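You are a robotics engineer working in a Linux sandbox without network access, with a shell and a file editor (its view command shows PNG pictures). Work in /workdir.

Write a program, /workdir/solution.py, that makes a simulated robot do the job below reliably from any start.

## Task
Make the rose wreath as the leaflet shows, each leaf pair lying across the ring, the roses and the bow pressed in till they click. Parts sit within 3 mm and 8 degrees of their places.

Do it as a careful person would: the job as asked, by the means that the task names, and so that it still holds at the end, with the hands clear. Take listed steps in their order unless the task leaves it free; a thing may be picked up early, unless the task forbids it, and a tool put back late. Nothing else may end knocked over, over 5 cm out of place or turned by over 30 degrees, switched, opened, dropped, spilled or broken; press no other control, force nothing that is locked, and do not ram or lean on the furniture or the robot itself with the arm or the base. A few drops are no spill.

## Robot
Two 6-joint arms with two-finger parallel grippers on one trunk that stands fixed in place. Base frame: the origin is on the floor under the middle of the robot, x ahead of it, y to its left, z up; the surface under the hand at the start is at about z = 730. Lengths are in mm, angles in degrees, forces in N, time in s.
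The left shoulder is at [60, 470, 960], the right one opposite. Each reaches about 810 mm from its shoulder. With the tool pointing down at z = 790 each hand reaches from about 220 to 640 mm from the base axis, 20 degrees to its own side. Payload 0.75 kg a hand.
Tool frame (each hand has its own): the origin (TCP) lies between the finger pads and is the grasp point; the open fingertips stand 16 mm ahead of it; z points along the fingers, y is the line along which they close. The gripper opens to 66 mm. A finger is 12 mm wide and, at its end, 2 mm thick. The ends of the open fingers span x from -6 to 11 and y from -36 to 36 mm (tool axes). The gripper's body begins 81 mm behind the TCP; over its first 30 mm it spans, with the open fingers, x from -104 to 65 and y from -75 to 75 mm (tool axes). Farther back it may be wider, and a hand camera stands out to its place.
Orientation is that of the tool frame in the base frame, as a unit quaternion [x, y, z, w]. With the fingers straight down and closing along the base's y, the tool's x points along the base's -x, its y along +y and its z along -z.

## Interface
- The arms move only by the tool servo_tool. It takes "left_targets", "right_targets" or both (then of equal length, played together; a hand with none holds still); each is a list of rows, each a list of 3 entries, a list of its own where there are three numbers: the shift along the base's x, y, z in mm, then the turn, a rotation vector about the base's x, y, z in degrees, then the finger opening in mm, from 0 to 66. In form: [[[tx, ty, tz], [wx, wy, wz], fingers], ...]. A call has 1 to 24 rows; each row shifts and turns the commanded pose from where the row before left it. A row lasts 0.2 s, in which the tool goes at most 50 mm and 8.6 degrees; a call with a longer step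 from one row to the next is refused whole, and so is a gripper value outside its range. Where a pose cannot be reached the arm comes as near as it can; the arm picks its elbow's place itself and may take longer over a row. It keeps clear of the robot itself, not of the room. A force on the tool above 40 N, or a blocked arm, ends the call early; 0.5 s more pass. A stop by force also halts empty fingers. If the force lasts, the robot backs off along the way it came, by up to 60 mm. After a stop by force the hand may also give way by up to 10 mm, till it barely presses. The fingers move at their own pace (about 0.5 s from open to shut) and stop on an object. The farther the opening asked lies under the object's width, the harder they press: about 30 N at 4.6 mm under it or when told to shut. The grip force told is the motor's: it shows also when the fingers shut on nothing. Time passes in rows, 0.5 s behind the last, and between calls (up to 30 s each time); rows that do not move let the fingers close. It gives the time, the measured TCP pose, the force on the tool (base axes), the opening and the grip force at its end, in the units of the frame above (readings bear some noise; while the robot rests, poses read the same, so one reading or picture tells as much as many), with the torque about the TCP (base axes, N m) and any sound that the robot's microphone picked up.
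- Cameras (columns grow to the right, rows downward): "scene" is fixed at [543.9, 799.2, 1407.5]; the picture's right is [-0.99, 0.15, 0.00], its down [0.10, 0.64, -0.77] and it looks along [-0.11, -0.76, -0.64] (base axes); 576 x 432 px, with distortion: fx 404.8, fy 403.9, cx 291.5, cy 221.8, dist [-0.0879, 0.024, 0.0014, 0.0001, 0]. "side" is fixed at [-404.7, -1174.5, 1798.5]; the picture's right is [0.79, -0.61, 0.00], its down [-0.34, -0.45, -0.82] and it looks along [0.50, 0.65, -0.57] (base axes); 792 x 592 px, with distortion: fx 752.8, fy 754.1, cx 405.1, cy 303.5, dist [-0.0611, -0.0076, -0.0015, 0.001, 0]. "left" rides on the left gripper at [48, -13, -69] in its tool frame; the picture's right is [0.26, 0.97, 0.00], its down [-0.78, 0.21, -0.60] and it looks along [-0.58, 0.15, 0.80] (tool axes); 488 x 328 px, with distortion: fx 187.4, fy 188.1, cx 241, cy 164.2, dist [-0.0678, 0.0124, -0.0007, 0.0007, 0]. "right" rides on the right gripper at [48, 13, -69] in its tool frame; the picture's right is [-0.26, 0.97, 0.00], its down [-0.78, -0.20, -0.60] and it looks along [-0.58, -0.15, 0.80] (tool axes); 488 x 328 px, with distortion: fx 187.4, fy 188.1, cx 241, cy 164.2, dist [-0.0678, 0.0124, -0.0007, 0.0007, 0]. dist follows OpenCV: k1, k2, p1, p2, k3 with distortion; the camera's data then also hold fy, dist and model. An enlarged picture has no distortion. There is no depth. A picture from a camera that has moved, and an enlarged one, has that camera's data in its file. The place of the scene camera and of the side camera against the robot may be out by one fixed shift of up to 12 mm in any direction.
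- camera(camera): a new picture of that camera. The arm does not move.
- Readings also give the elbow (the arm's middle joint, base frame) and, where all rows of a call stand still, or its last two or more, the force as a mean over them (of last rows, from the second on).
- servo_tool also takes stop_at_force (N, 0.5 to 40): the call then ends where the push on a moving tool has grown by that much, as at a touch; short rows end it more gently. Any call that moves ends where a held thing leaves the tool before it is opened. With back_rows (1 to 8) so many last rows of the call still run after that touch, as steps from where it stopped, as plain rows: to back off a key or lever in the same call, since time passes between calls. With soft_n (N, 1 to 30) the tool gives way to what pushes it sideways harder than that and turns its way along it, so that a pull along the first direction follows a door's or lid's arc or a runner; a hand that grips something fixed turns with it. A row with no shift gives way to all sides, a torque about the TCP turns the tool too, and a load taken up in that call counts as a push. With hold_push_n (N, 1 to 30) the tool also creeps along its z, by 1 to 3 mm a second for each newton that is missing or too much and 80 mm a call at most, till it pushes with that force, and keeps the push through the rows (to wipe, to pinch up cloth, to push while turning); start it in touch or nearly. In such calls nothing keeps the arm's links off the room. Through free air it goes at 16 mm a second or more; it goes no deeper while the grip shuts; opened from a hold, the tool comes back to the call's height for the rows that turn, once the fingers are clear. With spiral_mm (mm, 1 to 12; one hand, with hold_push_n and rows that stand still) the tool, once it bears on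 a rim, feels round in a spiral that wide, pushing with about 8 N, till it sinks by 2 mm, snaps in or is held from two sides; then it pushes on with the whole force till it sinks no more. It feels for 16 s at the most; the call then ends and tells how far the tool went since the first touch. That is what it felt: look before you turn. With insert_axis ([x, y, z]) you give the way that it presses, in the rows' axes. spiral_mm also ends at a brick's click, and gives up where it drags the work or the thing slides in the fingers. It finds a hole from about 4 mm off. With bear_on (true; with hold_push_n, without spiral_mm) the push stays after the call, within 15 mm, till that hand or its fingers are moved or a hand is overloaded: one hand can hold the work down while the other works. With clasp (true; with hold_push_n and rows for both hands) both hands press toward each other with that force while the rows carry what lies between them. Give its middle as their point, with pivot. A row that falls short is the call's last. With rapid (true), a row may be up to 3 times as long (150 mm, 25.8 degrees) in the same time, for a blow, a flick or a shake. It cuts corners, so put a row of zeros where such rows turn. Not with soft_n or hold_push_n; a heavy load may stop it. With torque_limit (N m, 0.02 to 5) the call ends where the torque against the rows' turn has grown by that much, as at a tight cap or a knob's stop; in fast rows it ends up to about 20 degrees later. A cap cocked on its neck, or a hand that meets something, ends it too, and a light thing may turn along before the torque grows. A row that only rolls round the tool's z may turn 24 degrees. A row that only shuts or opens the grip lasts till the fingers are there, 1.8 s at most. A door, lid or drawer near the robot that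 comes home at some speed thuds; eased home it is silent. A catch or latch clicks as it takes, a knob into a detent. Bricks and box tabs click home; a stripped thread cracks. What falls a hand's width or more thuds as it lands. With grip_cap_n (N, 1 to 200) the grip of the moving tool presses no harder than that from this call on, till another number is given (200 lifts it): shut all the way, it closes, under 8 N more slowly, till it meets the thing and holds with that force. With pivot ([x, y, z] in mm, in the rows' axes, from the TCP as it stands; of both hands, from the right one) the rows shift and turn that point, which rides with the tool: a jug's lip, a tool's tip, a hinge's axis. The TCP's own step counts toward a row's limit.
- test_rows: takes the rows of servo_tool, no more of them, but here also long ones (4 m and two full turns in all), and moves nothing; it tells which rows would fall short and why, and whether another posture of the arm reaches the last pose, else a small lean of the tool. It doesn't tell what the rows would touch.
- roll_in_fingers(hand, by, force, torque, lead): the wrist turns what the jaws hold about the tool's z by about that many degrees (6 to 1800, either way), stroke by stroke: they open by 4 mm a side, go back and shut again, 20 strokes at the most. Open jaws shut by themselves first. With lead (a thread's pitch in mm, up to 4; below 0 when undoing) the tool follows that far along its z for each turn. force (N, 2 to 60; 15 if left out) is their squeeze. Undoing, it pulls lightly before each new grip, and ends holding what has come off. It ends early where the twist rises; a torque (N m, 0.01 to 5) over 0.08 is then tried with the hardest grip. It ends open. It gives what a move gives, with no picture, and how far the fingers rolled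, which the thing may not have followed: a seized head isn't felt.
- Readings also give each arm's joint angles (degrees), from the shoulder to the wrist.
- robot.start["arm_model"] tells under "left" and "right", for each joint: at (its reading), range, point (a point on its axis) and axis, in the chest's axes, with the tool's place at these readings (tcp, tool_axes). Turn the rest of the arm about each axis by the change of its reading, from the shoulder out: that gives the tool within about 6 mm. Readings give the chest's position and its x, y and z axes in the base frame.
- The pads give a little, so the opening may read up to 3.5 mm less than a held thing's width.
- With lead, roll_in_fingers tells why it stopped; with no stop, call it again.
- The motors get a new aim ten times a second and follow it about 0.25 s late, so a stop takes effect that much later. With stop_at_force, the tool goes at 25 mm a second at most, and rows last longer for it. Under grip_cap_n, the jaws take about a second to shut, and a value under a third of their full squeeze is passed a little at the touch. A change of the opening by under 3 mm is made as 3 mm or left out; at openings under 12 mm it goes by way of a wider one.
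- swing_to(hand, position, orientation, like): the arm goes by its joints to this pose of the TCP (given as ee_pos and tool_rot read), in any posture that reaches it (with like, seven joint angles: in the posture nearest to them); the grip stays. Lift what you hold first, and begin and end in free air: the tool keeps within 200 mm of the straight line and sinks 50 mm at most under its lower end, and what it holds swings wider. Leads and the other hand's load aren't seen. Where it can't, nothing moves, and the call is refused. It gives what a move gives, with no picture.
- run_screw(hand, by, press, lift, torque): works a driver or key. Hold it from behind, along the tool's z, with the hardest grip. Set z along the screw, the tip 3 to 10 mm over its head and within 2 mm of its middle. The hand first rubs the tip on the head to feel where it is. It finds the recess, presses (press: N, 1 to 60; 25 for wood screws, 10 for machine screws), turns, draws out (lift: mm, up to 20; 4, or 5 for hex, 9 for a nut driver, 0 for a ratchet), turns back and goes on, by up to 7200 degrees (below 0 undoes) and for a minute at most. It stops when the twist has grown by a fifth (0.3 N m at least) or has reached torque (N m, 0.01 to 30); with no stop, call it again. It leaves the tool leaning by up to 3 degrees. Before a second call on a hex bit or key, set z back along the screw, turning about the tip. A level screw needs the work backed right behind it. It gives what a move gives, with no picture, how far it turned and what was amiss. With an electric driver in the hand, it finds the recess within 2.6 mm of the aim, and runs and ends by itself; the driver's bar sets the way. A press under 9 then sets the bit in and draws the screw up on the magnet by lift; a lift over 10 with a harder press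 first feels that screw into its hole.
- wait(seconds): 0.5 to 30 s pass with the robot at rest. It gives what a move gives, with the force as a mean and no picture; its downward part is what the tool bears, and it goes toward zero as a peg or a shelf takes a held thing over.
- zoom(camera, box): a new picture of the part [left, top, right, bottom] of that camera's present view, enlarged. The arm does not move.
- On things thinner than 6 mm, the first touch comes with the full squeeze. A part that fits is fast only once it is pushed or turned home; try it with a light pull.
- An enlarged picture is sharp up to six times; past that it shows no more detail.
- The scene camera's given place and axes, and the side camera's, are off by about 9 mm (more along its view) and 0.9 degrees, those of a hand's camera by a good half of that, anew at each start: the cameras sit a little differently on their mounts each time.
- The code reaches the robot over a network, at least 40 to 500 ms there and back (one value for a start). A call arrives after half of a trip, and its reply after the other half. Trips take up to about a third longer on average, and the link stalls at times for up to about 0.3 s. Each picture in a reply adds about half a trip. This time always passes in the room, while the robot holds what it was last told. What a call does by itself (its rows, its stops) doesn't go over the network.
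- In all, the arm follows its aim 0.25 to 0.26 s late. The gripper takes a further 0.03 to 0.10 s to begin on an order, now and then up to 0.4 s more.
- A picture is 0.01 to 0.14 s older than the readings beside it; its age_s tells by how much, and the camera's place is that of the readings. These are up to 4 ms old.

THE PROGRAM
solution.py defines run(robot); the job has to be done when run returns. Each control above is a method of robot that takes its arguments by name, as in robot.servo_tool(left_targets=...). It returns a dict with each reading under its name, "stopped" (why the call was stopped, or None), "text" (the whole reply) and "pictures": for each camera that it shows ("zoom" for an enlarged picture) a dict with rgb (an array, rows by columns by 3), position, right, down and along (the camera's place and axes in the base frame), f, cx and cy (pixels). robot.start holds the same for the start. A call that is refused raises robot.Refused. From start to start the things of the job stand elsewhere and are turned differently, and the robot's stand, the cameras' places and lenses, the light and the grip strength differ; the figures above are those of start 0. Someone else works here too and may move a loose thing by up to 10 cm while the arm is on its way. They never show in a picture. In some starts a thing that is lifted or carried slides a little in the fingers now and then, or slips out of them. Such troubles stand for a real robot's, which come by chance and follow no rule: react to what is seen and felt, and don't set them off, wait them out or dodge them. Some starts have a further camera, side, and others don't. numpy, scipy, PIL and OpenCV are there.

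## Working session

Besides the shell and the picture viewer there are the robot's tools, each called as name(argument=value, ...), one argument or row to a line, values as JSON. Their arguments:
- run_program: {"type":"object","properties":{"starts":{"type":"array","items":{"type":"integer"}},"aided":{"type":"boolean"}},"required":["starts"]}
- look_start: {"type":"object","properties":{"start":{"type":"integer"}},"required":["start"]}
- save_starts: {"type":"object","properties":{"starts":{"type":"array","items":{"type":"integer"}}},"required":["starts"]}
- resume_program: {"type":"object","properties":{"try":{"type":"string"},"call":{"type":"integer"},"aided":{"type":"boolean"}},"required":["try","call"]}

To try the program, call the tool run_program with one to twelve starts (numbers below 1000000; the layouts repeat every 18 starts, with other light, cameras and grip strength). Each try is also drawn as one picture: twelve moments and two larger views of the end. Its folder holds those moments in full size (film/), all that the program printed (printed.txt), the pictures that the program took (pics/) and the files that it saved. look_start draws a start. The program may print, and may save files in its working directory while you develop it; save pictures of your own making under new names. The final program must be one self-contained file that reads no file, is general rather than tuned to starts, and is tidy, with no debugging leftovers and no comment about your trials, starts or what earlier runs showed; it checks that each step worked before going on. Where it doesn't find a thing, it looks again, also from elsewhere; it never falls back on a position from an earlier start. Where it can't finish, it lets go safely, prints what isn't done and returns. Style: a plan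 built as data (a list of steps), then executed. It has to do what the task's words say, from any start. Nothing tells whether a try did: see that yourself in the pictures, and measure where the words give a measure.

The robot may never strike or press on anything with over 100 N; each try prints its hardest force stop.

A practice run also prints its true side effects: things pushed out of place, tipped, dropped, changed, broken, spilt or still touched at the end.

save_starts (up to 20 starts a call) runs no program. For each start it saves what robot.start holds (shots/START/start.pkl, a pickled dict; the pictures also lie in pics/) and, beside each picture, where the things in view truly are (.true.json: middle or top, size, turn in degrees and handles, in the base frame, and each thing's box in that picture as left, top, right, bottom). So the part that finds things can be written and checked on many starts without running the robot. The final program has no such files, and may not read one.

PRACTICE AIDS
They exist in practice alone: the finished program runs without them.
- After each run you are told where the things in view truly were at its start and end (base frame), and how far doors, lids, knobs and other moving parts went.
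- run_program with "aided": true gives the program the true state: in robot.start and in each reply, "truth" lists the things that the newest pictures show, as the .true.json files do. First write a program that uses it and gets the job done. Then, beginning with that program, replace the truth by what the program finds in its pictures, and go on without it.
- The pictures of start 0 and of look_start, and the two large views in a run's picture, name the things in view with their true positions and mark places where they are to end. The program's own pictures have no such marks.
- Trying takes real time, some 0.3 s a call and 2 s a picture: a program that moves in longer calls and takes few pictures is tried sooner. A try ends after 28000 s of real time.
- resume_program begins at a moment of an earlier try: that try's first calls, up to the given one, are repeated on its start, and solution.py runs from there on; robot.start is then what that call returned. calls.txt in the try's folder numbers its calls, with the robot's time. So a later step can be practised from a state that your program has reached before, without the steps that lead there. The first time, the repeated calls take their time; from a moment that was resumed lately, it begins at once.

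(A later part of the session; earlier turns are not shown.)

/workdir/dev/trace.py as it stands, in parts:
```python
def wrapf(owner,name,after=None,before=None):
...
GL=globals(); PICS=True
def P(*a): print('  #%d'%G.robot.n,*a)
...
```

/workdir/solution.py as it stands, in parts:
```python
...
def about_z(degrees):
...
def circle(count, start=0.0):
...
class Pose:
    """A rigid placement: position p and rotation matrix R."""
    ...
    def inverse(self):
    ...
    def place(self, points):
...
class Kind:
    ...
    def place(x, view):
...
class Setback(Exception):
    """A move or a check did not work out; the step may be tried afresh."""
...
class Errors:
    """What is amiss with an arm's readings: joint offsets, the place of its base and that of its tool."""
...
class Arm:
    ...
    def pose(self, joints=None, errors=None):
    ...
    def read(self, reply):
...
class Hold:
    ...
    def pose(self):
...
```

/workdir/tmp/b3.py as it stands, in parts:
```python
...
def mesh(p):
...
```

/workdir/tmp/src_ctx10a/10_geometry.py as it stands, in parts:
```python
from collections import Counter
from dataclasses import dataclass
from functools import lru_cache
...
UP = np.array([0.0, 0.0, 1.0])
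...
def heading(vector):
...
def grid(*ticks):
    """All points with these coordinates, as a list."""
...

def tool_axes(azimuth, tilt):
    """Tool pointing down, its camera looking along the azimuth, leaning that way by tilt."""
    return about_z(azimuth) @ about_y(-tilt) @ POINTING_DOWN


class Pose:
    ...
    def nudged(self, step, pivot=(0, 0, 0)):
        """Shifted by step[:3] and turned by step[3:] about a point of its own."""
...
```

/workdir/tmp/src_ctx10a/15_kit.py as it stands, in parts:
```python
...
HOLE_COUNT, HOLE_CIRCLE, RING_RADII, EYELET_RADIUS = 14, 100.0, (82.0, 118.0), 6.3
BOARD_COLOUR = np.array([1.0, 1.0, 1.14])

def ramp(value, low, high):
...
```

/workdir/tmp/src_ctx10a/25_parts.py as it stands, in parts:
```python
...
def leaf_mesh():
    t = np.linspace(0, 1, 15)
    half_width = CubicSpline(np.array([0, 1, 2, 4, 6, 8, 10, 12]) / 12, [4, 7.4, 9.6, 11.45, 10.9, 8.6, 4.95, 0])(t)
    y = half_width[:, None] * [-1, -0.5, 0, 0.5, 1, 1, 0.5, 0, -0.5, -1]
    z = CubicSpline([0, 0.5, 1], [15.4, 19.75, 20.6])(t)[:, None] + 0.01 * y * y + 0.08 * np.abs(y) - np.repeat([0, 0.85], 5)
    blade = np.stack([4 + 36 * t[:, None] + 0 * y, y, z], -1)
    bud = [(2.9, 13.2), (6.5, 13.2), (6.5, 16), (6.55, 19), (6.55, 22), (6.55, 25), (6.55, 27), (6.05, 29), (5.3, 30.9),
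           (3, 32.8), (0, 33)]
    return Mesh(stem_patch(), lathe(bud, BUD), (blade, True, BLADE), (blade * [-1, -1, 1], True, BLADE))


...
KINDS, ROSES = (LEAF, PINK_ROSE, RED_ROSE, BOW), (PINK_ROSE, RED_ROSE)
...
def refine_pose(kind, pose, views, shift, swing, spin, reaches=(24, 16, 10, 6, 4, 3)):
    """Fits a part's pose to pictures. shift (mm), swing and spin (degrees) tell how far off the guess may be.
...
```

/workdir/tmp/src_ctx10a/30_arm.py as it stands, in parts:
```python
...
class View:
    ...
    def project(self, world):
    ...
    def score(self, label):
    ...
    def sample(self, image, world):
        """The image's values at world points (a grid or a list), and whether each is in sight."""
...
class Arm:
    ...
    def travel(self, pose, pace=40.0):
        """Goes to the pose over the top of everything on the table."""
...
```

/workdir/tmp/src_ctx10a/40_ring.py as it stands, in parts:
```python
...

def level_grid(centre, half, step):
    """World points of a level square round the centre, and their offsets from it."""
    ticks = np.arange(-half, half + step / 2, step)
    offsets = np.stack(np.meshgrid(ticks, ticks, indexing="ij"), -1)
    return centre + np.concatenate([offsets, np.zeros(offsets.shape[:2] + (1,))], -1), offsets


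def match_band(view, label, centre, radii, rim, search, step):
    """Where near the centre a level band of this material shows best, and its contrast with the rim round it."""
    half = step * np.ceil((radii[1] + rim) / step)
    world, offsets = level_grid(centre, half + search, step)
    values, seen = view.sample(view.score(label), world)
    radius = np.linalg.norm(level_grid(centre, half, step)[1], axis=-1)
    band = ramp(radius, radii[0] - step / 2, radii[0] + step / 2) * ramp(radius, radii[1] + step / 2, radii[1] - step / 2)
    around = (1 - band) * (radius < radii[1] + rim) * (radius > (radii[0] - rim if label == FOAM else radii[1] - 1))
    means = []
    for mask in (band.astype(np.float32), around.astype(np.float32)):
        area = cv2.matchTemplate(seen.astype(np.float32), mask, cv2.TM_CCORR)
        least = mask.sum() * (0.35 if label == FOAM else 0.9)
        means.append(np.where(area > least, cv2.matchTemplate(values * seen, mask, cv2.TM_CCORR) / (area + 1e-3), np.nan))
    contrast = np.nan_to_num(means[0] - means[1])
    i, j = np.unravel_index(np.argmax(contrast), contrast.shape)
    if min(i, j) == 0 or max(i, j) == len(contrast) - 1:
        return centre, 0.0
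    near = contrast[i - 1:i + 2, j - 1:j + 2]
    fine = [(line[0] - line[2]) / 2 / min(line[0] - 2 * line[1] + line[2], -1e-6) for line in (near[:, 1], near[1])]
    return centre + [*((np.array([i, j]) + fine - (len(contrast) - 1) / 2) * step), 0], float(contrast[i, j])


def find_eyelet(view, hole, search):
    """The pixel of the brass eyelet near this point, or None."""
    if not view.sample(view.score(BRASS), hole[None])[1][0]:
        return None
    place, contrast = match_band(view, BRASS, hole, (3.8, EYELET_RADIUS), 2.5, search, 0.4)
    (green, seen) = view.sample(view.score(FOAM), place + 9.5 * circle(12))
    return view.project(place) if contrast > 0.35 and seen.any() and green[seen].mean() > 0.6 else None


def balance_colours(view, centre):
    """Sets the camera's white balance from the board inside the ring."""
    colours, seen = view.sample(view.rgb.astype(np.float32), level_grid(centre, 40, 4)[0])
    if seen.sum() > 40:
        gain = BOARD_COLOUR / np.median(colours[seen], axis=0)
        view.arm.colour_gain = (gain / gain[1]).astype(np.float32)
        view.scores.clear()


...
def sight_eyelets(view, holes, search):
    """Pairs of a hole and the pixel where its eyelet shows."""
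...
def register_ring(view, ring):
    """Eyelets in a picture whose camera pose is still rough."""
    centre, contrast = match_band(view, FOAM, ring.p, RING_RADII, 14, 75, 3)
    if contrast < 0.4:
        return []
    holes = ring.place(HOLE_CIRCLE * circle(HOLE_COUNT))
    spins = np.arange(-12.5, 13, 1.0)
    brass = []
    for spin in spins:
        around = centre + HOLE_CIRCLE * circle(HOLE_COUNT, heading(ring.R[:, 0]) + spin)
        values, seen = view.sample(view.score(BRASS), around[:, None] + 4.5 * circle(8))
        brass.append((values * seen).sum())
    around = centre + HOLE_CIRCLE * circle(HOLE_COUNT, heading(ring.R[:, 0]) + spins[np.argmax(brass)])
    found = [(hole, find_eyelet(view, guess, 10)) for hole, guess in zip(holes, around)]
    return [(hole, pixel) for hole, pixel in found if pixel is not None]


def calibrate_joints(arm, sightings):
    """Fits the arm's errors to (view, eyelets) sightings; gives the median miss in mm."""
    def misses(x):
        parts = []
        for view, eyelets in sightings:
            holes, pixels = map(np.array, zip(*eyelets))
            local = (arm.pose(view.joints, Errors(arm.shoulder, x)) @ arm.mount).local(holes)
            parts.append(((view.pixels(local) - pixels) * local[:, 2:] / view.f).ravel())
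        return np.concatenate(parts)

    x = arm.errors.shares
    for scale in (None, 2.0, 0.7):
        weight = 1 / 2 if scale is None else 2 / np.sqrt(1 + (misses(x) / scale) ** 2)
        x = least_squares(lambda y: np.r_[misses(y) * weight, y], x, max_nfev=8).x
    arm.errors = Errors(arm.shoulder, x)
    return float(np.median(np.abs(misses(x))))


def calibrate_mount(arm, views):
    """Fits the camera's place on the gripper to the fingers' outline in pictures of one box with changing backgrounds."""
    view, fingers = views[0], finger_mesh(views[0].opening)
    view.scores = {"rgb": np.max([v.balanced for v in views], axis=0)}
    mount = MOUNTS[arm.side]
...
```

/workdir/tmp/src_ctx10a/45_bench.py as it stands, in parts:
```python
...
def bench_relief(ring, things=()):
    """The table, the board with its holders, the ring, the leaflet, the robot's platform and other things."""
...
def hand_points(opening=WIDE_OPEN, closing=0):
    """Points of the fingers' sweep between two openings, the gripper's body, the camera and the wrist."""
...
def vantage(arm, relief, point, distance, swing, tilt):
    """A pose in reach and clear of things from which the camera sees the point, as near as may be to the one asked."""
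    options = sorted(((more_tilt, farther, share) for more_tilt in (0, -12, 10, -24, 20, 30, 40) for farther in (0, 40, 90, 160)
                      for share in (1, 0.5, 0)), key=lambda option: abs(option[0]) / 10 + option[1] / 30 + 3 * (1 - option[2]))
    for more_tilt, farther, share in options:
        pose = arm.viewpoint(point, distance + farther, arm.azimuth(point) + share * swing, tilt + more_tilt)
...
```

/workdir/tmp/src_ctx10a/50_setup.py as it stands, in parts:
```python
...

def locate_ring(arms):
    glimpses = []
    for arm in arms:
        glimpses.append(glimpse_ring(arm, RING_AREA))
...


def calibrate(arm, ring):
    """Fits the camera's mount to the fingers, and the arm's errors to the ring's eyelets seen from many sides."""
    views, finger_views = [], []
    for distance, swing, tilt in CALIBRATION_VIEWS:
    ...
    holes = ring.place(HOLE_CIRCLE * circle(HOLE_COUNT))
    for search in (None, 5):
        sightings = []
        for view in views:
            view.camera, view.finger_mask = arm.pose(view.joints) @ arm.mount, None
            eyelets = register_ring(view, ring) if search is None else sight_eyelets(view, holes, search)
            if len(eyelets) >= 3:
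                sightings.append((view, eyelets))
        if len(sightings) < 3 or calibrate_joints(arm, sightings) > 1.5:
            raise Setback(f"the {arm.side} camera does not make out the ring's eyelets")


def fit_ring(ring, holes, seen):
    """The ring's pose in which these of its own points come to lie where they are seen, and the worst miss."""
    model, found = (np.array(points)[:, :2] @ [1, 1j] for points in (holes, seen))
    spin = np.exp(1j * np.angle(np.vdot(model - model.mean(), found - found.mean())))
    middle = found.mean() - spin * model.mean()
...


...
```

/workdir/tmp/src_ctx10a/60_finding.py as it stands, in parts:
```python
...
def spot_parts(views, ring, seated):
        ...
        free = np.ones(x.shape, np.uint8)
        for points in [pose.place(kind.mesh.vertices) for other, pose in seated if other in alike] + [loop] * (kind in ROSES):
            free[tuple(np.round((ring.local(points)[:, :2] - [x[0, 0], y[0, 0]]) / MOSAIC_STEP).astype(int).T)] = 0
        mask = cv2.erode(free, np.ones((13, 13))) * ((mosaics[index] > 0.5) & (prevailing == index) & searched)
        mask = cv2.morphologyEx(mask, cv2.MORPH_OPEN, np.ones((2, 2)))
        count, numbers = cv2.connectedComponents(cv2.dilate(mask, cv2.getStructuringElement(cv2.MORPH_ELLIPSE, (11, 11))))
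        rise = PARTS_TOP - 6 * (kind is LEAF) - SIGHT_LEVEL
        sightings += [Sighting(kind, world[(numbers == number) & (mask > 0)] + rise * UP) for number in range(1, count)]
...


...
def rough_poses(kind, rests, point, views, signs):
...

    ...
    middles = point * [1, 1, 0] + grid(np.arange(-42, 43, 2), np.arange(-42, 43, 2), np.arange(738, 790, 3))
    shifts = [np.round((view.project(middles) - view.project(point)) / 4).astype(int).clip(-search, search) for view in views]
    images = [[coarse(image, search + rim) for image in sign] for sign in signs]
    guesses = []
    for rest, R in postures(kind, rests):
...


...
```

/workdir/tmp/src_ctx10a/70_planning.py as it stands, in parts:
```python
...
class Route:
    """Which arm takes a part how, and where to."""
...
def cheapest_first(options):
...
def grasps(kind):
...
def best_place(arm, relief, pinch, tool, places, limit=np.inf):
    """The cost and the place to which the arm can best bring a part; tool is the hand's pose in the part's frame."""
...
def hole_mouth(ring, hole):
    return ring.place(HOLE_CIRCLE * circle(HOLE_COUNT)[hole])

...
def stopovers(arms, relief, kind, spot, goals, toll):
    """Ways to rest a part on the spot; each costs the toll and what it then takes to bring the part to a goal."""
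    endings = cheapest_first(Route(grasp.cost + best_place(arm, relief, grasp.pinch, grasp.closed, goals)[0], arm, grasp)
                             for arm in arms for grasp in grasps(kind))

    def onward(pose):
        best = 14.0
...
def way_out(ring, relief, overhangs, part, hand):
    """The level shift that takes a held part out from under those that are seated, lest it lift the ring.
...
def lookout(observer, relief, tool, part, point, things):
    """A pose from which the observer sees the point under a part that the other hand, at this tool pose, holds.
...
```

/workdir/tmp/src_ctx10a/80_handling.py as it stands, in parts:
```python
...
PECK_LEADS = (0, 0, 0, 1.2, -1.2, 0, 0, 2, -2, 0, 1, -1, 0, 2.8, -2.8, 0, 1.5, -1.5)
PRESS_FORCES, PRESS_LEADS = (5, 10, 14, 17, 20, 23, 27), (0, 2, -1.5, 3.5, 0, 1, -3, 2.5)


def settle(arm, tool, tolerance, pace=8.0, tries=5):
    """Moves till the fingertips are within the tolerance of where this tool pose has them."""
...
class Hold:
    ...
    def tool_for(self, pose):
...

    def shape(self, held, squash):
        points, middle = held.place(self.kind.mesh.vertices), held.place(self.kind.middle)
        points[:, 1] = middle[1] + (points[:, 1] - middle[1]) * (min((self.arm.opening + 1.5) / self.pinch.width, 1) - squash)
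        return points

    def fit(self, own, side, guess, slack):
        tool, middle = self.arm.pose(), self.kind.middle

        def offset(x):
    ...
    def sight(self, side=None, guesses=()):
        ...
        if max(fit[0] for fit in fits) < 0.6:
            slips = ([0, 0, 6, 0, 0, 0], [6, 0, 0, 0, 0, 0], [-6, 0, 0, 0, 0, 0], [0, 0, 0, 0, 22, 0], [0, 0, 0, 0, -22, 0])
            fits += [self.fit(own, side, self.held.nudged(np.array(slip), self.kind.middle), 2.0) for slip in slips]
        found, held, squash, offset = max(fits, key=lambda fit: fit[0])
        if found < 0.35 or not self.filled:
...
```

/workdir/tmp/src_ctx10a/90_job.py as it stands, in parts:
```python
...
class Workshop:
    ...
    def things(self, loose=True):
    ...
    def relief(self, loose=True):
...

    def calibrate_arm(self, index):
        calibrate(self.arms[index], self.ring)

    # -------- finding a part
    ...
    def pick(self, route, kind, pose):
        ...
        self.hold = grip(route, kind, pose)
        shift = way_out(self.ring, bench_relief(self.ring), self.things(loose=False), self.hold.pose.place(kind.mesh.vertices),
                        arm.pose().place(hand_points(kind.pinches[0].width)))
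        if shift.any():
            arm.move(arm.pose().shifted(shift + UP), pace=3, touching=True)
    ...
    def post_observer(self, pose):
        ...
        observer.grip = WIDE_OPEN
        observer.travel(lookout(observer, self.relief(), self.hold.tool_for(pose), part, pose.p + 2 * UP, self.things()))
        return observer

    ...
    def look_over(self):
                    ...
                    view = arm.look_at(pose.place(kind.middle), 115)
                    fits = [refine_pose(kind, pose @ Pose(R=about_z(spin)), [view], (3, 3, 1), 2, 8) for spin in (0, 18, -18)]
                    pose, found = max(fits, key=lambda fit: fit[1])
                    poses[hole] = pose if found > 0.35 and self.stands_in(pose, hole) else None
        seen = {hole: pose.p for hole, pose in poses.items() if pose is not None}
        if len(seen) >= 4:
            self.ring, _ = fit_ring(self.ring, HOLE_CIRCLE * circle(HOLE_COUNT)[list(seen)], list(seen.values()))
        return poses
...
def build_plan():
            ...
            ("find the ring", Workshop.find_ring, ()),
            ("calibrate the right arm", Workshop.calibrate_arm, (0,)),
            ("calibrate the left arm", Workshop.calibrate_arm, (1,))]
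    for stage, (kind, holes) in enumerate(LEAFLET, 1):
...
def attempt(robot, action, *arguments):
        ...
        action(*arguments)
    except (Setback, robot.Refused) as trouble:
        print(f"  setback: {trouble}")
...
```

```bash
cd /workdir && python3 - <<'E'
p='src/40_ring.py'; s=open(p).read()
old=s[s.index("def calibrate_joints"):s.index("def calibrate_mount")]
new='''def calibrate_joints(arm, ring, ring_doubt, sightings):
    """Fits the arm's errors, and the ring's turn if that is in doubt by some degrees, to (view, eyelets) sightings.

    Gives the ring's pose and the median miss in mm.
    """
    def turned(x):
        return ring @ Pose(R=about_z(x[-1] * ring_doubt))

    def misses(x):
        parts, errors, shift = [], Errors(arm.shoulder, x[:-1]), turned(x) @ ring.inverse()
        for view, eyelets in sightings:
            holes, pixels = map(np.array, zip(*eyelets))
            local = (arm.pose(view.joints, errors) @ arm.mount).local(shift.place(holes))
            parts.append(((view.pixels(local) - pixels) * local[:, 2:] / view.f).ravel())
        return np.concatenate(parts)

    x = np.r_[arm.errors.shares, 0]
    for scale in (None, 2.0, 0.7):
        weight = 1 / 2 if scale is None else 2 / np.sqrt(1 + (misses(x) / scale) ** 2)
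        x = least_squares(lambda y: np.r_[misses(y) * weight, y], x, max_nfev=8).x
    arm.errors = Errors(arm.shoulder, x[:-1])
    return turned(x), float(np.median(np.abs(misses(x))))


'''
s=s.replace(old,new); open(p,'w').write(s)

p='src/50_setup.py'; s=open(p).read()
s=s.replace('''def locate_ring(arms):
''','''def locate_ring(arms):
    """The ring's rough pose. A turn too small for the uncalibrated cameras to tell is left to the calibration."""
''')
s=s.replace('''def calibrate(arm, ring):
    """Fits the camera's mount to the fingers, and the arm's errors to the ring's eyelets seen from many sides."""
''','''def calibrate(arm, ring, ring_doubt):
    """Fits the camera's mount to the fingers, and the arm's errors to the ring's eyelets seen from many sides.

    Gives the ring's pose, whose turn may have been out by ring_doubt degrees.
    """
''')
old=s[s.index("    holes = ring.place(HOLE_CIRCLE * circle(HOLE_COUNT))\n    for search in (None, 5)"):s.index("def fit_ring")]
new='''    for search in (None, 5):
        sightings, miss = [], np.inf
        for view in views:
            view.camera, view.finger_mask = arm.pose(view.joints) @ arm.mount, None
            eyelets = register_ring(view, ring) if search is None else sight_eyelets(view, ring.place(HOLES), search)
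            if len(eyelets) >= 3:
                sightings.append((view, eyelets))
        if len(sightings) >= 3:
            ring, miss = calibrate_joints(arm, ring, ring_doubt, sightings)
        if miss > 1.5:
            raise Setback(f"the {arm.side} camera does not make out the ring's eyelets")
    return ring


'''
s=s.replace(old,new); open(p,'w').write(s)

p='src/90_job.py'; s=open(p).read()
s=s.replace('''    def calibrate_arm(self, index):
        calibrate(self.arms[index], self.ring)
''','''    def calibrate_arm(self, index, ring_doubt):
        self.ring = calibrate(self.arms[index], self.ring, ring_doubt)
''')
s=s.replace("Workshop.calibrate_arm, (0,))","Workshop.calibrate_arm, (0, 4.0))").replace("Workshop.calibrate_arm, (1,))","Workshop.calibrate_arm, (1, 0.0))")
s=s.replace("except (Setback, robot.Refused) as trouble:","except (Setback, robot.Refused, ValueError, IndexError, cv2.error) as trouble:")
s=s.replace("HOLE_CIRCLE * circle(HOLE_COUNT)[list(seen)]","HOLES[list(seen)]")
open(p,'w').write(s)

p='src/15_kit.py'; s=open(p).read()
s=s.replace("BOARD_COLOUR = np","HOLES = HOLE_CIRCLE * circle(HOLE_COUNT)\nBOARD_COLOUR = np"); open(p,'w').write(s)
p='src/70_planning.py'; s=open(p).read()
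s=s.replace("ring.place(HOLE_CIRCLE * circle(HOLE_COUNT)[hole])","ring.place(HOLES[hole])"); open(p,'w').write(s)
p='src/40_ring.py'; s=open(p).read()
s=s.replace("    holes = ring.place(HOLE_CIRCLE * circle(HOLE_COUNT))\n","").replace("for hole, guess in zip(holes, around)]","for hole, guess in zip(ring.place(HOLES), around)]")
open(p,'w').write(s)
E
grep -n "HOLE_CIRCLE \* circle" src/*.py; ./b.sh; awk 'length>120{print FILENAME":"FNR": "length}' src/*.py
python3 - <<'E'
import ast,collections
t=ast.parse(open('/workdir/solution.py').read())
use=collections.Counter()
for n in ast.walk(t):
    if isinstance(n,ast.Name) and isinstance(n.ctx,ast.Load): use[n.id]+=1
    if isinstance(n,ast.Attribute) and isinstance(n.ctx,ast.Load): use[n.attr]+=1
for n in ast.walk(t):
    if isinstance(n,(ast.FunctionDef,ast.ClassDef)) and not use[n.name] and not n.name.startswith('__'): print('unused def',n.name)
    if isinstance(n,ast.Name) and isinstance(n.ctx,ast.Store) and not use[n.id] and n.id!='_': print('unused name',n.id)
    if isinstance(n,ast.Attribute) and isinstance(n.ctx,ast.Store) and not use[n.attr]: print('unused attr',n.attr)
    if isinstance(n,(ast.Import,ast.ImportFrom)):
        for a in n.names:
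            if not use[a.asname or a.name]: print('unused import',a.name)
    if isinstance(n,ast.FunctionDef):
        loc=collections.Counter(m.id for m in ast.walk(n) if isinstance(m,ast.Name) and isinstance(m.ctx,ast.Load))
        for m in ast.walk(n):
            if isinstance(m,ast.Name) and isinstance(m.ctx,ast.Store) and not loc[m.id] and m.id!='_': print('unused local',n.name,m.id)
        for a in n.args.args:
            if not loc[a.arg] and a.arg!='self': print('unused arg',n.name,a.arg)
E
```

```text
src/15_kit.py:6:HOLES = HOLE_CIRCLE * circle(HOLE_COUNT)
src/40_ring.py:78:        around = centre + HOLE_CIRCLE * circle(HOLE_COUNT, heading(ring.R[:, 0]) + spin)
src/40_ring.py:81:    around = centre + HOLE_CIRCLE * circle(HOLE_COUNT, heading(ring.R[:, 0]) + spins[np.argmax(brass)])
src/25_parts.py:17: 125
src/40_ring.py:16: 122
src/40_ring.py:22: 122
src/40_ring.py:111: 122
src/45_bench.py:76: 128
src/45_bench.py:77: 127
src/60_finding.py:54: 126
src/60_finding.py:58: 122
src/60_finding.py:115: 126
src/70_planning.py:207: 121
src/80_handling.py:42: 126
src/80_handling.py:74: 124
src/90_job.py:146: 127
src/90_job.py:169: 121
src/90_job.py:302: 126
unused def nearest_point
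unused local match_band offsets
unused def run
```

```bash
cd /workdir && python3 - <<'E'
def sub(p,*pairs):
    s=open(p).read()
    for a,b in pairs:
        assert s.count(a)==1,(p,a,s.count(a))
        s=s.replace(a,b)
    open(p,'w').write(s)
s=open('src/10_geometry.py').read()
sub('src/10_geometry.py',(s[s.index("def nearest_point"):s.index("def tool_axes")],""),
("from collections import Counter\n",'''"""Makes the rose wreath of the leaflet: leaf pairs, pink roses, red roses and the bow, in that order.

The ring is the frame of the job. Both arms are first calibrated against its eyelets. Each loose part is then found
by its colour, measured by fitting its outline in two pictures, and taken; one that lies badly is put down and taken
anew. Its stem is fed into the hole while the other hand's camera watches, then it is turned true and pressed home.
The wreath is looked over after the leaves and at the end. build_plan lists the steps, and run carries them out.
"""
from collections import Counter
'''))
sub('src/25_parts.py',('''    z = CubicSpline([0, 0.5, 1], [15.4, 19.75, 20.6])(t)[:, None] + 0.01 * y * y + 0.08 * np.abs(y) - np.repeat([0, 0.85], 5)
''','''    midrib = CubicSpline([0, 0.5, 1], [15.4, 19.75, 20.6])(t)[:, None]
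    z = midrib + 0.01 * y * y + 0.08 * np.abs(y) - np.repeat([0, 0.85], 5)
'''))
sub('src/40_ring.py',
('''    world, offsets = level_grid(centre, half + search, step)
    values, seen = view.sample(view.score(label), world)
    radius = np.linalg.norm(level_grid(centre, half, step)[1], axis=-1)
    band = ramp(radius, radii[0] - step / 2, radii[0] + step / 2) * ramp(radius, radii[1] + step / 2, radii[1] - step / 2)
''','''    values, seen = view.sample(view.score(label), centre + level_grid(half + search, step))
    radius = np.linalg.norm(level_grid(half, step), axis=-1)
    band = ramp(radius - radii[0], -step / 2, step / 2) * ramp(radii[1] - radius, -step / 2, step / 2)
'''),
('''def level_grid(centre, half, step):
    """World points of a level square round the centre, and their offsets from it."""
    ticks = np.arange(-half, half + step / 2, step)
    offsets = np.stack(np.meshgrid(ticks, ticks, indexing="ij"), -1)
    return centre + np.concatenate([offsets, np.zeros(offsets.shape[:2] + (1,))], -1), offsets
''','''def level_grid(half, step):
    """The points of a level square round the origin, in rows and columns."""
    ticks = np.arange(-half, half + step / 2, step)
    return grid(ticks, ticks, [0]).reshape(len(ticks), len(ticks), 3)
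'''),
("level_grid(centre, 40, 4)[0])","centre + level_grid(40, 4))"),
('''        means.append(np.where(area > least, cv2.matchTemplate(values * seen, mask, cv2.TM_CCORR) / (area + 1e-3), np.nan))
''','''        total = cv2.matchTemplate(values * seen, mask, cv2.TM_CCORR)
        means.append(np.where(area > least, total / (area + 1e-3), np.nan))
'''),
("    (green, seen) = ","    green, seen = "),
("Fits the camera's place on the gripper to the fingers' outline in pictures of one box with changing backgrounds.","Fits the camera's place on the gripper to the fingers' outline, in like pictures with changing backgrounds."))
sub('src/45_bench.py',('''    options = sorted(((more_tilt, farther, share) for more_tilt in (0, -12, 10, -24, 20, 30, 40) for farther in (0, 40, 90, 160)
                      for share in (1, 0.5, 0)), key=lambda option: abs(option[0]) / 10 + option[1] / 30 + 3 * (1 - option[2]))
''','''    options = sorted(grid((0, -12, 10, -24, 20, 30, 40), (0, 40, 90, 160), (1, 0.5, 0)),
                     key=lambda option: abs(option[0]) / 10 + option[1] / 30 + 3 * (1 - option[2]))
'''))
sub('src/60_finding.py',('''        for points in [pose.place(kind.mesh.vertices) for other, pose in seated if other in alike] + [loop] * (kind in ROSES):
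''','''        known = [pose.place(kind.mesh.vertices) for other, pose in seated if other in alike] + [loop] * (kind in ROSES)
        for points in known:
'''),
('''        count, numbers = cv2.connectedComponents(cv2.dilate(mask, cv2.getStructuringElement(cv2.MORPH_ELLIPSE, (11, 11))))
''','''        joined = cv2.dilate(mask, cv2.getStructuringElement(cv2.MORPH_ELLIPSE, (11, 11)))
        count, numbers = cv2.connectedComponents(joined)
'''),
('''    shifts = [np.round((view.project(middles) - view.project(point)) / 4).astype(int).clip(-search, search) for view in views]
''','''    shifts = [np.round((view.project(middles) - view.project(point)) / 4).astype(int).clip(-search, search)
              for view in views]
'''))
sub('src/70_planning.py',('''    endings = cheapest_first(Route(grasp.cost + best_place(arm, relief, grasp.pinch, grasp.closed, goals)[0], arm, grasp)
                             for arm in arms for grasp in grasps(kind))
''','''    endings = cheapest_first(
        Route(grasp.cost + best_place(arm, relief, grasp.pinch, grasp.closed, goals)[0], arm, grasp)
        for arm in arms for grasp in grasps(kind))
'''))
sub('src/80_handling.py',('''        points[:, 1] = middle[1] + (points[:, 1] - middle[1]) * (min((self.arm.opening + 1.5) / self.pinch.width, 1) - squash)
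''','''        thickness = min((self.arm.opening + 1.5) / self.pinch.width, 1) - squash
        points[:, 1] = middle[1] + (points[:, 1] - middle[1]) * thickness
'''),
('''    def shape(self, held, squash):
''','''    def shape(self, held, squash):
        """The part's points in the tool's frame, flattened as the fingers squeeze it."""
'''),
('''    def fit(self, own, side, guess, slack):
''','''    def fit(self, own, side, guess, slack):
        """The share of the outline found in the views, and the held pose, squash and offset that fit them."""
'''),
('''            slips = ([0, 0, 6, 0, 0, 0], [6, 0, 0, 0, 0, 0], [-6, 0, 0, 0, 0, 0], [0, 0, 0, 0, 22, 0], [0, 0, 0, 0, -22, 0])
            fits += [self.fit(own, side, self.held.nudged(np.array(slip), self.kind.middle), 2.0) for slip in slips]
''','''            fits += [self.fit(own, side, self.held.nudged(slip, self.kind.middle), 2.0) for slip in LIKELY_SLIPS]
'''),
('''(0, 2, -1.5, 3.5, 0, 1, -3, 2.5)
''','''(0, 2, -1.5, 3.5, 0, 1, -3, 2.5)
LIKELY_SLIPS = np.array([[0, 0, 6, 0, 0, 0], [6, 0, 0, 0, 0, 0], [-6, 0, 0, 0, 0, 0],
                         [0, 0, 0, 0, 22, 0], [0, 0, 0, 0, -22, 0]])
'''))
sub('src/90_job.py',('''        shift = way_out(self.ring, bench_relief(self.ring), self.things(loose=False), self.hold.pose.place(kind.mesh.vertices),
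                        arm.pose().place(hand_points(kind.pinches[0].width)))
''','''        part, hand = self.hold.pose.place(kind.mesh.vertices), arm.pose().place(hand_points(kind.pinches[0].width))
        shift = way_out(self.ring, bench_relief(self.ring), self.things(loose=False), part, hand)
'''),
('''        observer.travel(lookout(observer, self.relief(), self.hold.tool_for(pose), part, pose.p + 2 * UP, self.things()))
''','''        tool = self.hold.tool_for(pose)
        observer.travel(lookout(observer, self.relief(), tool, part, pose.p + 2 * UP, self.things()))
'''),
('''                    fits = [refine_pose(kind, pose @ Pose(R=about_z(spin)), [view], (3, 3, 1), 2, 8) for spin in (0, 18, -18)]
''','''                    fits = [refine_pose(kind, pose @ Pose(R=about_z(spin)), [view], (3, 3, 1), 2, 8)
                            for spin in (0, 18, -18)]
'''))
E
./b.sh; awk 'length>120{print FILENAME":"FNR": "length}' src/*.py; grep -n "level_grid" src/*.py
cat > dev/caltest.py <<'E'
_lr=locate_ring
def locate_ring(arms):
    r=_lr(arms); e=(0,8,-8)[int(abs(arms[0].link.start['left_ee_pos'][0])*10)%3]
    print('INJECT',e); return Pose(r.p,about_z(e))
wrapf(GL,'calibrate_joints',lambda r,arm,*a:P('CAL',arm.side,'yaw %.2f miss %.2f'%(heading(r[0].R[:,0]),r[1]),'views',len(a[-1]),'eyelets',sum(len(e) for _,e in a[-1]),(arm.errors.shares*Errors.SPREAD)[:9]))
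_bp=build_plan
def build_plan():
    p=_bp(); return p[:5]+p[-1:]
E
./b.sh dev/spy.py dev/trace.py dev/caltest.py
```

```text
src/40_ring.py:3:def level_grid(half, step):
src/40_ring.py:12:    values, seen = view.sample(view.score(label), centre + level_grid(half + search, step))
src/40_ring.py:13:    radius = np.linalg.norm(level_grid(half, step), axis=-1)
src/40_ring.py:42:    colours, seen = view.sample(view.rgb.astype(np.float32), centre + level_grid(40, 4))
```

run_program(
  starts=[41,43,44,46,48,49,51,52],
  aided=true,
)

```text
start 41: the program ran to its end; ended at 228 s after 126 calls; force stops 0; side effects: none; picture: runs/040_start41/film.png
truly, at the start (base frame, mm): leaf pair middle [277.0, -111.0, 752.0], turned 102.0 degrees; leaf pair middle [454.0, -151.0, 749.0], turned 66.0 degrees; leaf pair middle [538.0, -203.0, 752.0], turned 169.0 degrees; leaf pair middle [519.0, -126.0, 752.0], turned -126.0 degrees; leaf pair middle [341.0, -344.0, 746.0], turned -173.0 degrees; leaf pair middle [320.0, -265.0, 752.0], turned -143.0 degrees; leaf pair middle [481.0, -283.0, 752.0], turned -22.0 degrees; ribbon bow middle [431.0, 274.0, 747.0], turned 67.0 degrees; pink rose middle [314.0, 454.0, 759.0], turned -90.0 degrees; red rose middle [340.0, 545.0, 750.0], turned 138.0 degrees; pink rose middle [448.0, 520.0, 750.0], turned 131.0 degrees; pink rose middle [314.0, 374.0, 759.0], turned -90.0 degrees; red rose middle [399.0, 375.0, 759.0], turned -90.0 degrees; pink rose middle [484.0, 375.0, 759.0], turned -90.0 degrees; wreath ring middle [433.0, 100.0, 744.0], turned -90.0 degrees; wreath project board middle [414.0, 100.0, 741.0], turned -90.0 degrees
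truly, at the end (base frame, mm): leaf pair middle [277.0, -111.0, 752.0], turned 102.0 degrees; leaf pair middle [454.0, -151.0, 749.0], turned 66.0 degrees; leaf pair middle [538.0, -203.0, 752.0], turned 169.0 degrees; leaf pair middle [328.0, 137.0, 755.0], turned -22.0 degrees; leaf pair middle [341.0, -344.0, 746.0], turned -173.0 degrees; leaf pair middle [320.0, -265.0, 752.0], turned -143.0 degrees; leaf pair middle [481.0, -283.0, 752.0], turned -22.0 degrees; ribbon bow middle [431.0, 274.0, 747.0], turned 67.0 degrees; pink rose middle [314.0, 454.0, 759.0], turned -90.0 degrees; red rose middle [340.0, 545.0, 750.0], turned 138.0 degrees; pink rose middle [448.0, 520.0, 750.0], turned 131.0 degrees; pink rose middle [314.0, 374.0, 759.0], turned -90.0 degrees; red rose middle [399.0, 375.0, 759.0], turned -90.0 degrees; pink rose middle [484.0, 375.0, 759.0], turned -90.0 degrees; wreath project board middle [414.0, 100.0, 741.0], turned -90.0 degrees; wreath ring middle [434.0, 99.0, 744.0], turned -88.0 degrees

start 43: the program ran to its end; ended at 221 s after 114 calls; force stops 0; side effects: none; picture: runs/040_start43/film.png
truly, at the start (base frame, mm): leaf pair middle [372.0, -378.0, 746.0], turned 160.0 degrees; leaf pair middle [409.0, -207.0, 745.0], turned 148.0 degrees; leaf pair middle [523.0, -175.0, 755.0], turned -90.0 degrees; leaf pair middle [647.0, -210.0, 752.0], turned 12.0 degrees; leaf pair middle [399.0, -290.0, 755.0], turned -90.0 degrees; leaf pair middle [476.0, -365.0, 746.0], turned 5.0 degrees; leaf pair middle [567.0, -308.0, 752.0], turned -120.0 degrees; ribbon bow middle [606.0, 230.0, 747.0], turned 142.0 degrees; pink rose middle [418.0, 468.0, 750.0], turned 9.0 degrees; red rose middle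 [499.0, 404.0, 759.0], turned -90.0 degrees; pink rose middle [632.0, 444.0, 747.0], turned 179.0 degrees; pink rose middle [636.0, 387.0, 756.0], turned -164.0 degrees; red rose middle [499.0, 324.0, 759.0], turned -90.0 degrees; pink rose middle [528.0, 500.0, 750.0], turned 57.0 degrees; wreath project board middle [514.0, 50.0, 741.0], turned -90.0 degrees; wreath ring middle [533.0, 50.0, 744.0], turned -90.0 degrees
truly, at the end (base frame, mm): leaf pair middle [372.0, -378.0, 746.0], turned 160.0 degrees; leaf pair middle [409.0, -207.0, 745.0], turned 148.0 degrees; leaf pair middle [582.0, -27.0, 755.0], turned -52.0 degrees; leaf pair middle [647.0, -210.0, 752.0], turned 12.0 degrees; leaf pair middle [399.0, -290.0, 755.0], turned -90.0 degrees; leaf pair middle [476.0, -365.0, 746.0], turned 5.0 degrees; leaf pair middle [567.0, -308.0, 752.0], turned -120.0 degrees; ribbon bow middle [606.0, 230.0, 747.0], turned 142.0 degrees; pink rose middle [418.0, 468.0, 750.0], turned 9.0 degrees; red rose middle [499.0, 404.0, 759.0], turned -90.0 degrees; pink rose middle [632.0, 444.0, 747.0], turned 179.0 degrees; pink rose middle [636.0, 387.0, 756.0], turned -164.0 degrees; red rose middle [499.0, 324.0, 759.0], turned -90.0 degrees; pink rose middle [528.0, 500.0, 750.0], turned 57.0 degrees

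start 44: the program ran to its end; ended at 192 s after 119 calls; force stops 0; side effects: none; picture: runs/040_start44/film.png
truly, at the start (base frame, mm): leaf pair middle [286.0, -310.0, 739.0], turned -94.0 degrees; leaf pair middle [470.0, -192.0, 745.0], turned 162.0 degrees; leaf pair middle [593.0, -314.0, 752.0], turned 103.0 degrees; leaf pair middle [535.0, -225.0, 755.0], turned -90.0 degrees; leaf pair middle [352.0, -438.0, 746.0], turned 24.0 degrees; leaf pair middle [487.0, -309.0, 745.0], turned 147.0 degrees; leaf pair middle [529.0, -398.0, 743.0], turned -156.0 degrees; ribbon bow middle [418.0, 172.0, 747.0], turned 180.0 degrees; pink rose middle [364.0, 354.0, 759.0], turned -90.0 degrees; red rose middle [445.0, 415.0, 750.0], turned 172.0 degrees; pink rose middle [523.0, 439.0, 750.0], turned 13.0 degrees; pink rose middle [372.0, 433.0, 750.0], turned -99.0 degrees; red rose middle [449.0, 274.0, 759.0], turned -90.0 degrees; pink rose middle [587.0, 317.0, 756.0], turned 90.0 degrees; wreath ring middle [483.0, 0.0, 744.0], turned -90.0 degrees; wreath project board middle [464.0, 0.0, 741.0], turned -90.0 degrees
truly, at the end (base frame, mm): leaf pair middle [286.0, -310.0, 739.0], turned -94.0 degrees; leaf pair middle [532.0, -78.0, 755.0], turned 127.0 degrees; leaf pair middle [593.0, -314.0, 752.0], turned 103.0 degrees; leaf pair middle [535.0, -225.0, 755.0], turned -90.0 degrees; leaf pair middle [352.0, -438.0, 746.0], turned 24.0 degrees; leaf pair middle [487.0, -309.0, 745.0], turned 147.0 degrees; leaf pair middle [529.0, -398.0, 743.0], turned -156.0 degrees; ribbon bow middle [418.0, 172.0, 747.0], turned 180.0 degrees; pink rose middle [364.0, 354.0, 759.0], turned -90.0 degrees; red rose middle [445.0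, 415.0, 750.0], turned 172.0 degrees; pink rose middle [523.0, 439.0, 750.0], turned 13.0 degrees; pink rose middle [372.0, 433.0, 750.0], turned -99.0 degrees; red rose middle [449.0, 274.0, 759.0], turned -90.0 degrees; pink rose middle [587.0, 317.0, 756.0], turned 90.0 degrees

start 46: the program ran to its end; ended at 213 s after 137 calls; force stops 0; side effects: none; picture: runs/040_start46/film.png
truly, at the start (base frame, mm): leaf pair middle [383.0, -322.0, 752.0], turned -87.0 degrees; leaf pair middle [461.0, -275.0, 755.0], turned -90.0 degrees; leaf pair middle [624.0, -415.0, 752.0], turned 86.0 degrees; leaf pair middle [669.0, -302.0, 752.0], turned 178.0 degrees; leaf pair middle [401.0, -431.0, 752.0], turned 82.0 degrees; leaf pair middle [487.0, -447.0, 752.0], turned -62.0 degrees; leaf pair middle [573.0, -397.0, 752.0], turned -105.0 degrees; ribbon bow middle [411.0, 114.0, 751.0], turned -60.0 degrees; pink rose middle [414.0, 304.0, 759.0], turned -90.0 degrees; red rose middle [415.0, 392.0, 750.0], turned -176.0 degrees; pink rose middle [584.0, 304.0, 759.0], turned -90.0 degrees; pink rose middle [564.0, 395.0, 750.0], turned -135.0 degrees; red rose middle [487.0, 261.0, 756.0], turned -46.0 degrees; pink rose middle [623.0, 230.0, 756.0], turned 28.0 degrees; wreath project board middle [514.0, -50.0, 741.0], turned -90.0 degrees; wreath ring middle [533.0, -50.0, 744.0], turned -90.0 degrees
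truly, at the end (base frame, mm): leaf pair middle [383.0, -322.0, 752.0], turned -87.0 degrees; leaf pair middle [497.0, 47.0, 755.0], turned -81.0 degrees; leaf pair middle [624.0, -415.0, 752.0], turned 86.0 degrees; leaf pair middle [669.0, -302.0, 752.0], turned 178.0 degrees; leaf pair middle [401.0, -431.0, 752.0], turned 82.0 degrees; leaf pair middle [488.0, -447.0, 752.0], turned -62.0 degrees; leaf pair middle [573.0, -397.0, 752.0], turned -105.0 degrees; ribbon bow middle [412.0, 114.0, 751.0], turned -60.0 degrees; pink rose middle [414.0, 304.0, 759.0], turned -90.0 degrees; red rose middle [415.0, 392.0, 750.0], turned -176.0 degrees; pink rose middle [584.0, 304.0, 759.0], turned -90.0 degrees; pink rose middle [564.0, 395.0, 750.0], turned -135.0 degrees; red rose middle [487.0, 261.0, 756.0], turned -46.0 degrees; pink rose middle [624.0, 231.0, 756.0], turned 28.0 degrees

start 48: the program ran to its end; ended at 190 s after 129 calls; force stops 0; side effects: none; picture: runs/040_start48/film.png
truly, at the start (base frame, mm): leaf pair middle [366.0, -252.0, 752.0], turned 139.0 degrees; leaf pair middle [609.0, -390.0, 752.0], turned -77.0 degrees; leaf pair middle [653.0, -292.0, 752.0], turned -65.0 degrees; leaf pair middle [463.0, -302.0, 749.0], turned 61.0 degrees; leaf pair middle [399.0, -390.0, 755.0], turned -90.0 degrees; leaf pair middle [504.0, -491.0, 746.0], turned 170.0 degrees; leaf pair middle [539.0, -366.0, 752.0], turned 44.0 degrees; ribbon bow middle [511.0, 135.0, 747.0], turned -46.0 degrees; pink rose middle [414.0, 304.0, 759.0], turned -90.0 degrees; red rose middle [499.0, 304.0, 759.0], turned -90.0 degrees; pink rose middle [465.0, 396.0, 750.0], turned 5.0 degrees; pink rose middle [414.0, 224.0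, 759.0], turned -90.0 degrees; red rose middle [499.0, 224.0, 759.0], turned -90.0 degrees; pink rose middle [621.0, 235.0, 756.0], turned 129.0 degrees; wreath project board middle [514.0, -50.0, 741.0], turned -90.0 degrees; wreath ring middle [533.0, -50.0, 744.0], turned -90.0 degrees
truly, at the end (base frame, mm): leaf pair middle [620.0, -50.0, 755.0], turned 3.0 degrees; leaf pair middle [609.0, -390.0, 752.0], turned -77.0 degrees; leaf pair middle [653.0, -292.0, 752.0], turned -65.0 degrees; leaf pair middle [463.0, -302.0, 749.0], turned 61.0 degrees; leaf pair middle [399.0, -390.0, 755.0], turned -90.0 degrees; leaf pair middle [504.0, -491.0, 746.0], turned 170.0 degrees; leaf pair middle [539.0, -366.0, 752.0], turned 44.0 degrees; ribbon bow middle [511.0, 135.0, 747.0], turned -46.0 degrees; pink rose middle [414.0, 304.0, 759.0], turned -90.0 degrees; red rose middle [499.0, 304.0, 759.0], turned -90.0 degrees; pink rose middle [465.0, 396.0, 750.0], turned 5.0 degrees; pink rose middle [414.0, 224.0, 759.0], turned -90.0 degrees; red rose middle [499.0, 224.0, 759.0], turned -90.0 degrees; pink rose middle [621.0, 235.0, 756.0], turned 129.0 degrees

start 49: the program ran to its end; ended at 290 s after 180 calls; force stops 0; side effects: none; picture: runs/040_start49/film.png
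truly, at the start (base frame, mm): leaf pair middle [295.0, -274.0, 746.0], turned -89.0 degrees; leaf pair middle [429.0, -198.0, 748.0], turned 119.0 degrees; leaf pair middle [473.0, -225.0, 755.0], turned -90.0 degrees; leaf pair middle [573.0, -220.0, 745.0], turned 67.0 degrees; leaf pair middle [349.0, -340.0, 755.0], turned -90.0 degrees; leaf pair middle [411.0, -340.0, 755.0], turned -90.0 degrees; leaf pair middle [516.0, -388.0, 752.0], turned 29.0 degrees; ribbon bow middle [343.0, 174.0, 753.0], turned -173.0 degrees; pink rose middle [585.0, 420.0, 750.0], turned 133.0 degrees; red rose middle [510.0, 438.0, 750.0], turned 41.0 degrees; pink rose middle [423.0, 415.0, 750.0], turned 178.0 degrees; pink rose middle [345.0, 309.0, 756.0], turned -12.0 degrees; red rose middle [563.0, 307.0, 756.0], turned -154.0 degrees; pink rose middle [347.0, 415.0, 750.0], turned -86.0 degrees; wreath ring middle [483.0, 0.0, 744.0], turned -90.0 degrees; wreath project board middle [464.0, 0.0, 741.0], turned -90.0 degrees
truly, at the end (base frame, mm): leaf pair middle [295.0, -274.0, 746.0], turned -89.0 degrees; leaf pair middle [430.0, -197.0, 748.0], turned 119.0 degrees; leaf pair middle [570.0, -3.0, 755.0], turned 177.0 degrees; leaf pair middle [573.0, -220.0, 745.0], turned 67.0 degrees; leaf pair middle [349.0, -340.0, 755.0], turned -90.0 degrees; leaf pair middle [411.0, -340.0, 755.0], turned -90.0 degrees; leaf pair middle [516.0, -388.0, 752.0], turned 29.0 degrees; ribbon bow middle [343.0, 174.0, 753.0], turned -173.0 degrees; pink rose middle [585.0, 420.0, 750.0], turned 133.0 degrees; red rose middle [510.0, 438.0, 750.0], turned 41.0 degrees; pink rose middle [423.0, 415.0, 750.0], turned 178.0 degrees; pink rose middle [345.0, 309.0, 756.0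], turned -12.0 degrees; red rose middle [563.0, 307.0, 756.0], turned -154.0 degrees; pink rose middle [347.0, 415.0, 750.0], turned -86.0 degrees

start 51: the program ran to its end; ended at 166 s after 120 calls; force stops 0; side effects: none; picture: runs/040_start51/film.png
truly, at the start (base frame, mm): leaf pair middle [324.0, -483.0, 752.0], turned -15.0 degrees; leaf pair middle [291.0, -395.0, 746.0], turned 83.0 degrees; leaf pair middle [472.0, -308.0, 755.0], turned 93.0 degrees; leaf pair middle [574.0, -345.0, 752.0], turned -39.0 degrees; leaf pair middle [370.0, -538.0, 746.0], turned -11.0 degrees; leaf pair middle [405.0, -361.0, 752.0], turned -95.0 degrees; leaf pair middle [539.0, -452.0, 752.0], turned -135.0 degrees; ribbon bow middle [322.0, 80.0, 749.0], turned -39.0 degrees; pink rose middle [364.0, 254.0, 759.0], turned -90.0 degrees; red rose middle [607.0, 361.0, 750.0], turned -64.0 degrees; pink rose middle [481.0, 318.0, 750.0], turned 21.0 degrees; pink rose middle [573.0, 270.0, 756.0], turned 131.0 degrees; red rose middle [449.0, 174.0, 759.0], turned -90.0 degrees; pink rose middle [534.0, 174.0, 759.0], turned -90.0 degrees; wreath ring middle [483.0, -100.0, 744.0], turned -90.0 degrees; wreath project board middle [464.0, -100.0, 741.0], turned -90.0 degrees
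truly, at the end (base frame, mm): leaf pair middle [324.0, -483.0, 752.0], turned -15.0 degrees; leaf pair middle [291.0, -395.0, 746.0], turned 83.0 degrees; leaf pair middle [531.0, -23.0, 755.0], turned 51.0 degrees; leaf pair middle [574.0, -345.0, 752.0], turned -39.0 degrees; leaf pair middle [370.0, -538.0, 746.0], turned -11.0 degrees; leaf pair middle [405.0, -361.0, 752.0], turned -95.0 degrees; leaf pair middle [539.0, -452.0, 752.0], turned -135.0 degrees; ribbon bow middle [322.0, 80.0, 749.0], turned -39.0 degrees; pink rose middle [364.0, 254.0, 759.0], turned -90.0 degrees; red rose middle [607.0, 361.0, 750.0], turned -64.0 degrees; pink rose middle [481.0, 318.0, 750.0], turned 21.0 degrees; pink rose middle [573.0, 270.0, 756.0], turned 131.0 degrees; red rose middle [449.0, 174.0, 759.0], turned -90.0 degrees; pink rose middle [534.0, 174.0, 759.0], turned -90.0 degrees; wreath ring middle [482.0, -101.0, 744.0], turned -90.0 degrees

start 52: the program ran to its end; ended at 174 s after 116 calls; force stops 0; side effects: none; picture: runs/040_start52/film.png
truly, at the start (base frame, mm): leaf pair middle [355.0, -274.0, 752.0], turned 93.0 degrees; leaf pair middle [461.0, -175.0, 755.0], turned -90.0 degrees; leaf pair middle [548.0, -148.0, 752.0], turned -66.0 degrees; leaf pair middle [620.0, -293.0, 752.0], turned -60.0 degrees; leaf pair middle [399.0, -290.0, 755.0], turned -90.0 degrees; leaf pair middle [461.0, -290.0, 755.0], turned -90.0 degrees; leaf pair middle [553.0, -389.0, 746.0], turned -30.0 degrees; ribbon bow middle [464.0, 231.0, 747.0], turned -81.0 degrees; pink rose middle [414.0, 404.0, 759.0], turned -90.0 degrees; red rose middle [499.0, 404.0, 759.0], turned -90.0 degrees; pink rose middle [637.0, 433.0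, 756.0], turned -41.0 degrees; pink rose middle [414.0, 324.0, 759.0], turned -90.0 degrees; red rose middle [542.0, 497.0, 750.0], turned -76.0 degrees; pink rose middle [416.0, 492.0, 750.0], turned -56.0 degrees; wreath ring middle [533.0, 50.0, 744.0], turned -90.0 degrees; wreath project board middle [514.0, 50.0, 741.0], turned -90.0 degrees
truly, at the end (base frame, mm): leaf pair middle [355.0, -274.0, 752.0], turned 93.0 degrees; leaf pair middle [461.0, -175.0, 755.0], turned -90.0 degrees; leaf pair middle [427.0, 91.0, 755.0], turned -25.0 degrees; leaf pair middle [620.0, -293.0, 752.0], turned -60.0 degrees; leaf pair middle [399.0, -290.0, 755.0], turned -90.0 degrees; leaf pair middle [461.0, -290.0, 755.0], turned -90.0 degrees; leaf pair middle [553.0, -389.0, 746.0], turned -30.0 degrees; ribbon bow middle [464.0, 231.0, 747.0], turned -81.0 degrees; pink rose middle [414.0, 404.0, 759.0], turned -90.0 degrees; red rose middle [499.0, 404.0, 759.0], turned -90.0 degrees; pink rose middle [637.0, 433.0, 756.0], turned -42.0 degrees; pink rose middle [414.0, 324.0, 759.0], turned -90.0 degrees; red rose middle [542.0, 497.0, 750.0], turned -76.0 degrees; pink rose middle [416.0, 492.0, 750.0], turned -56.0 degrees
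```

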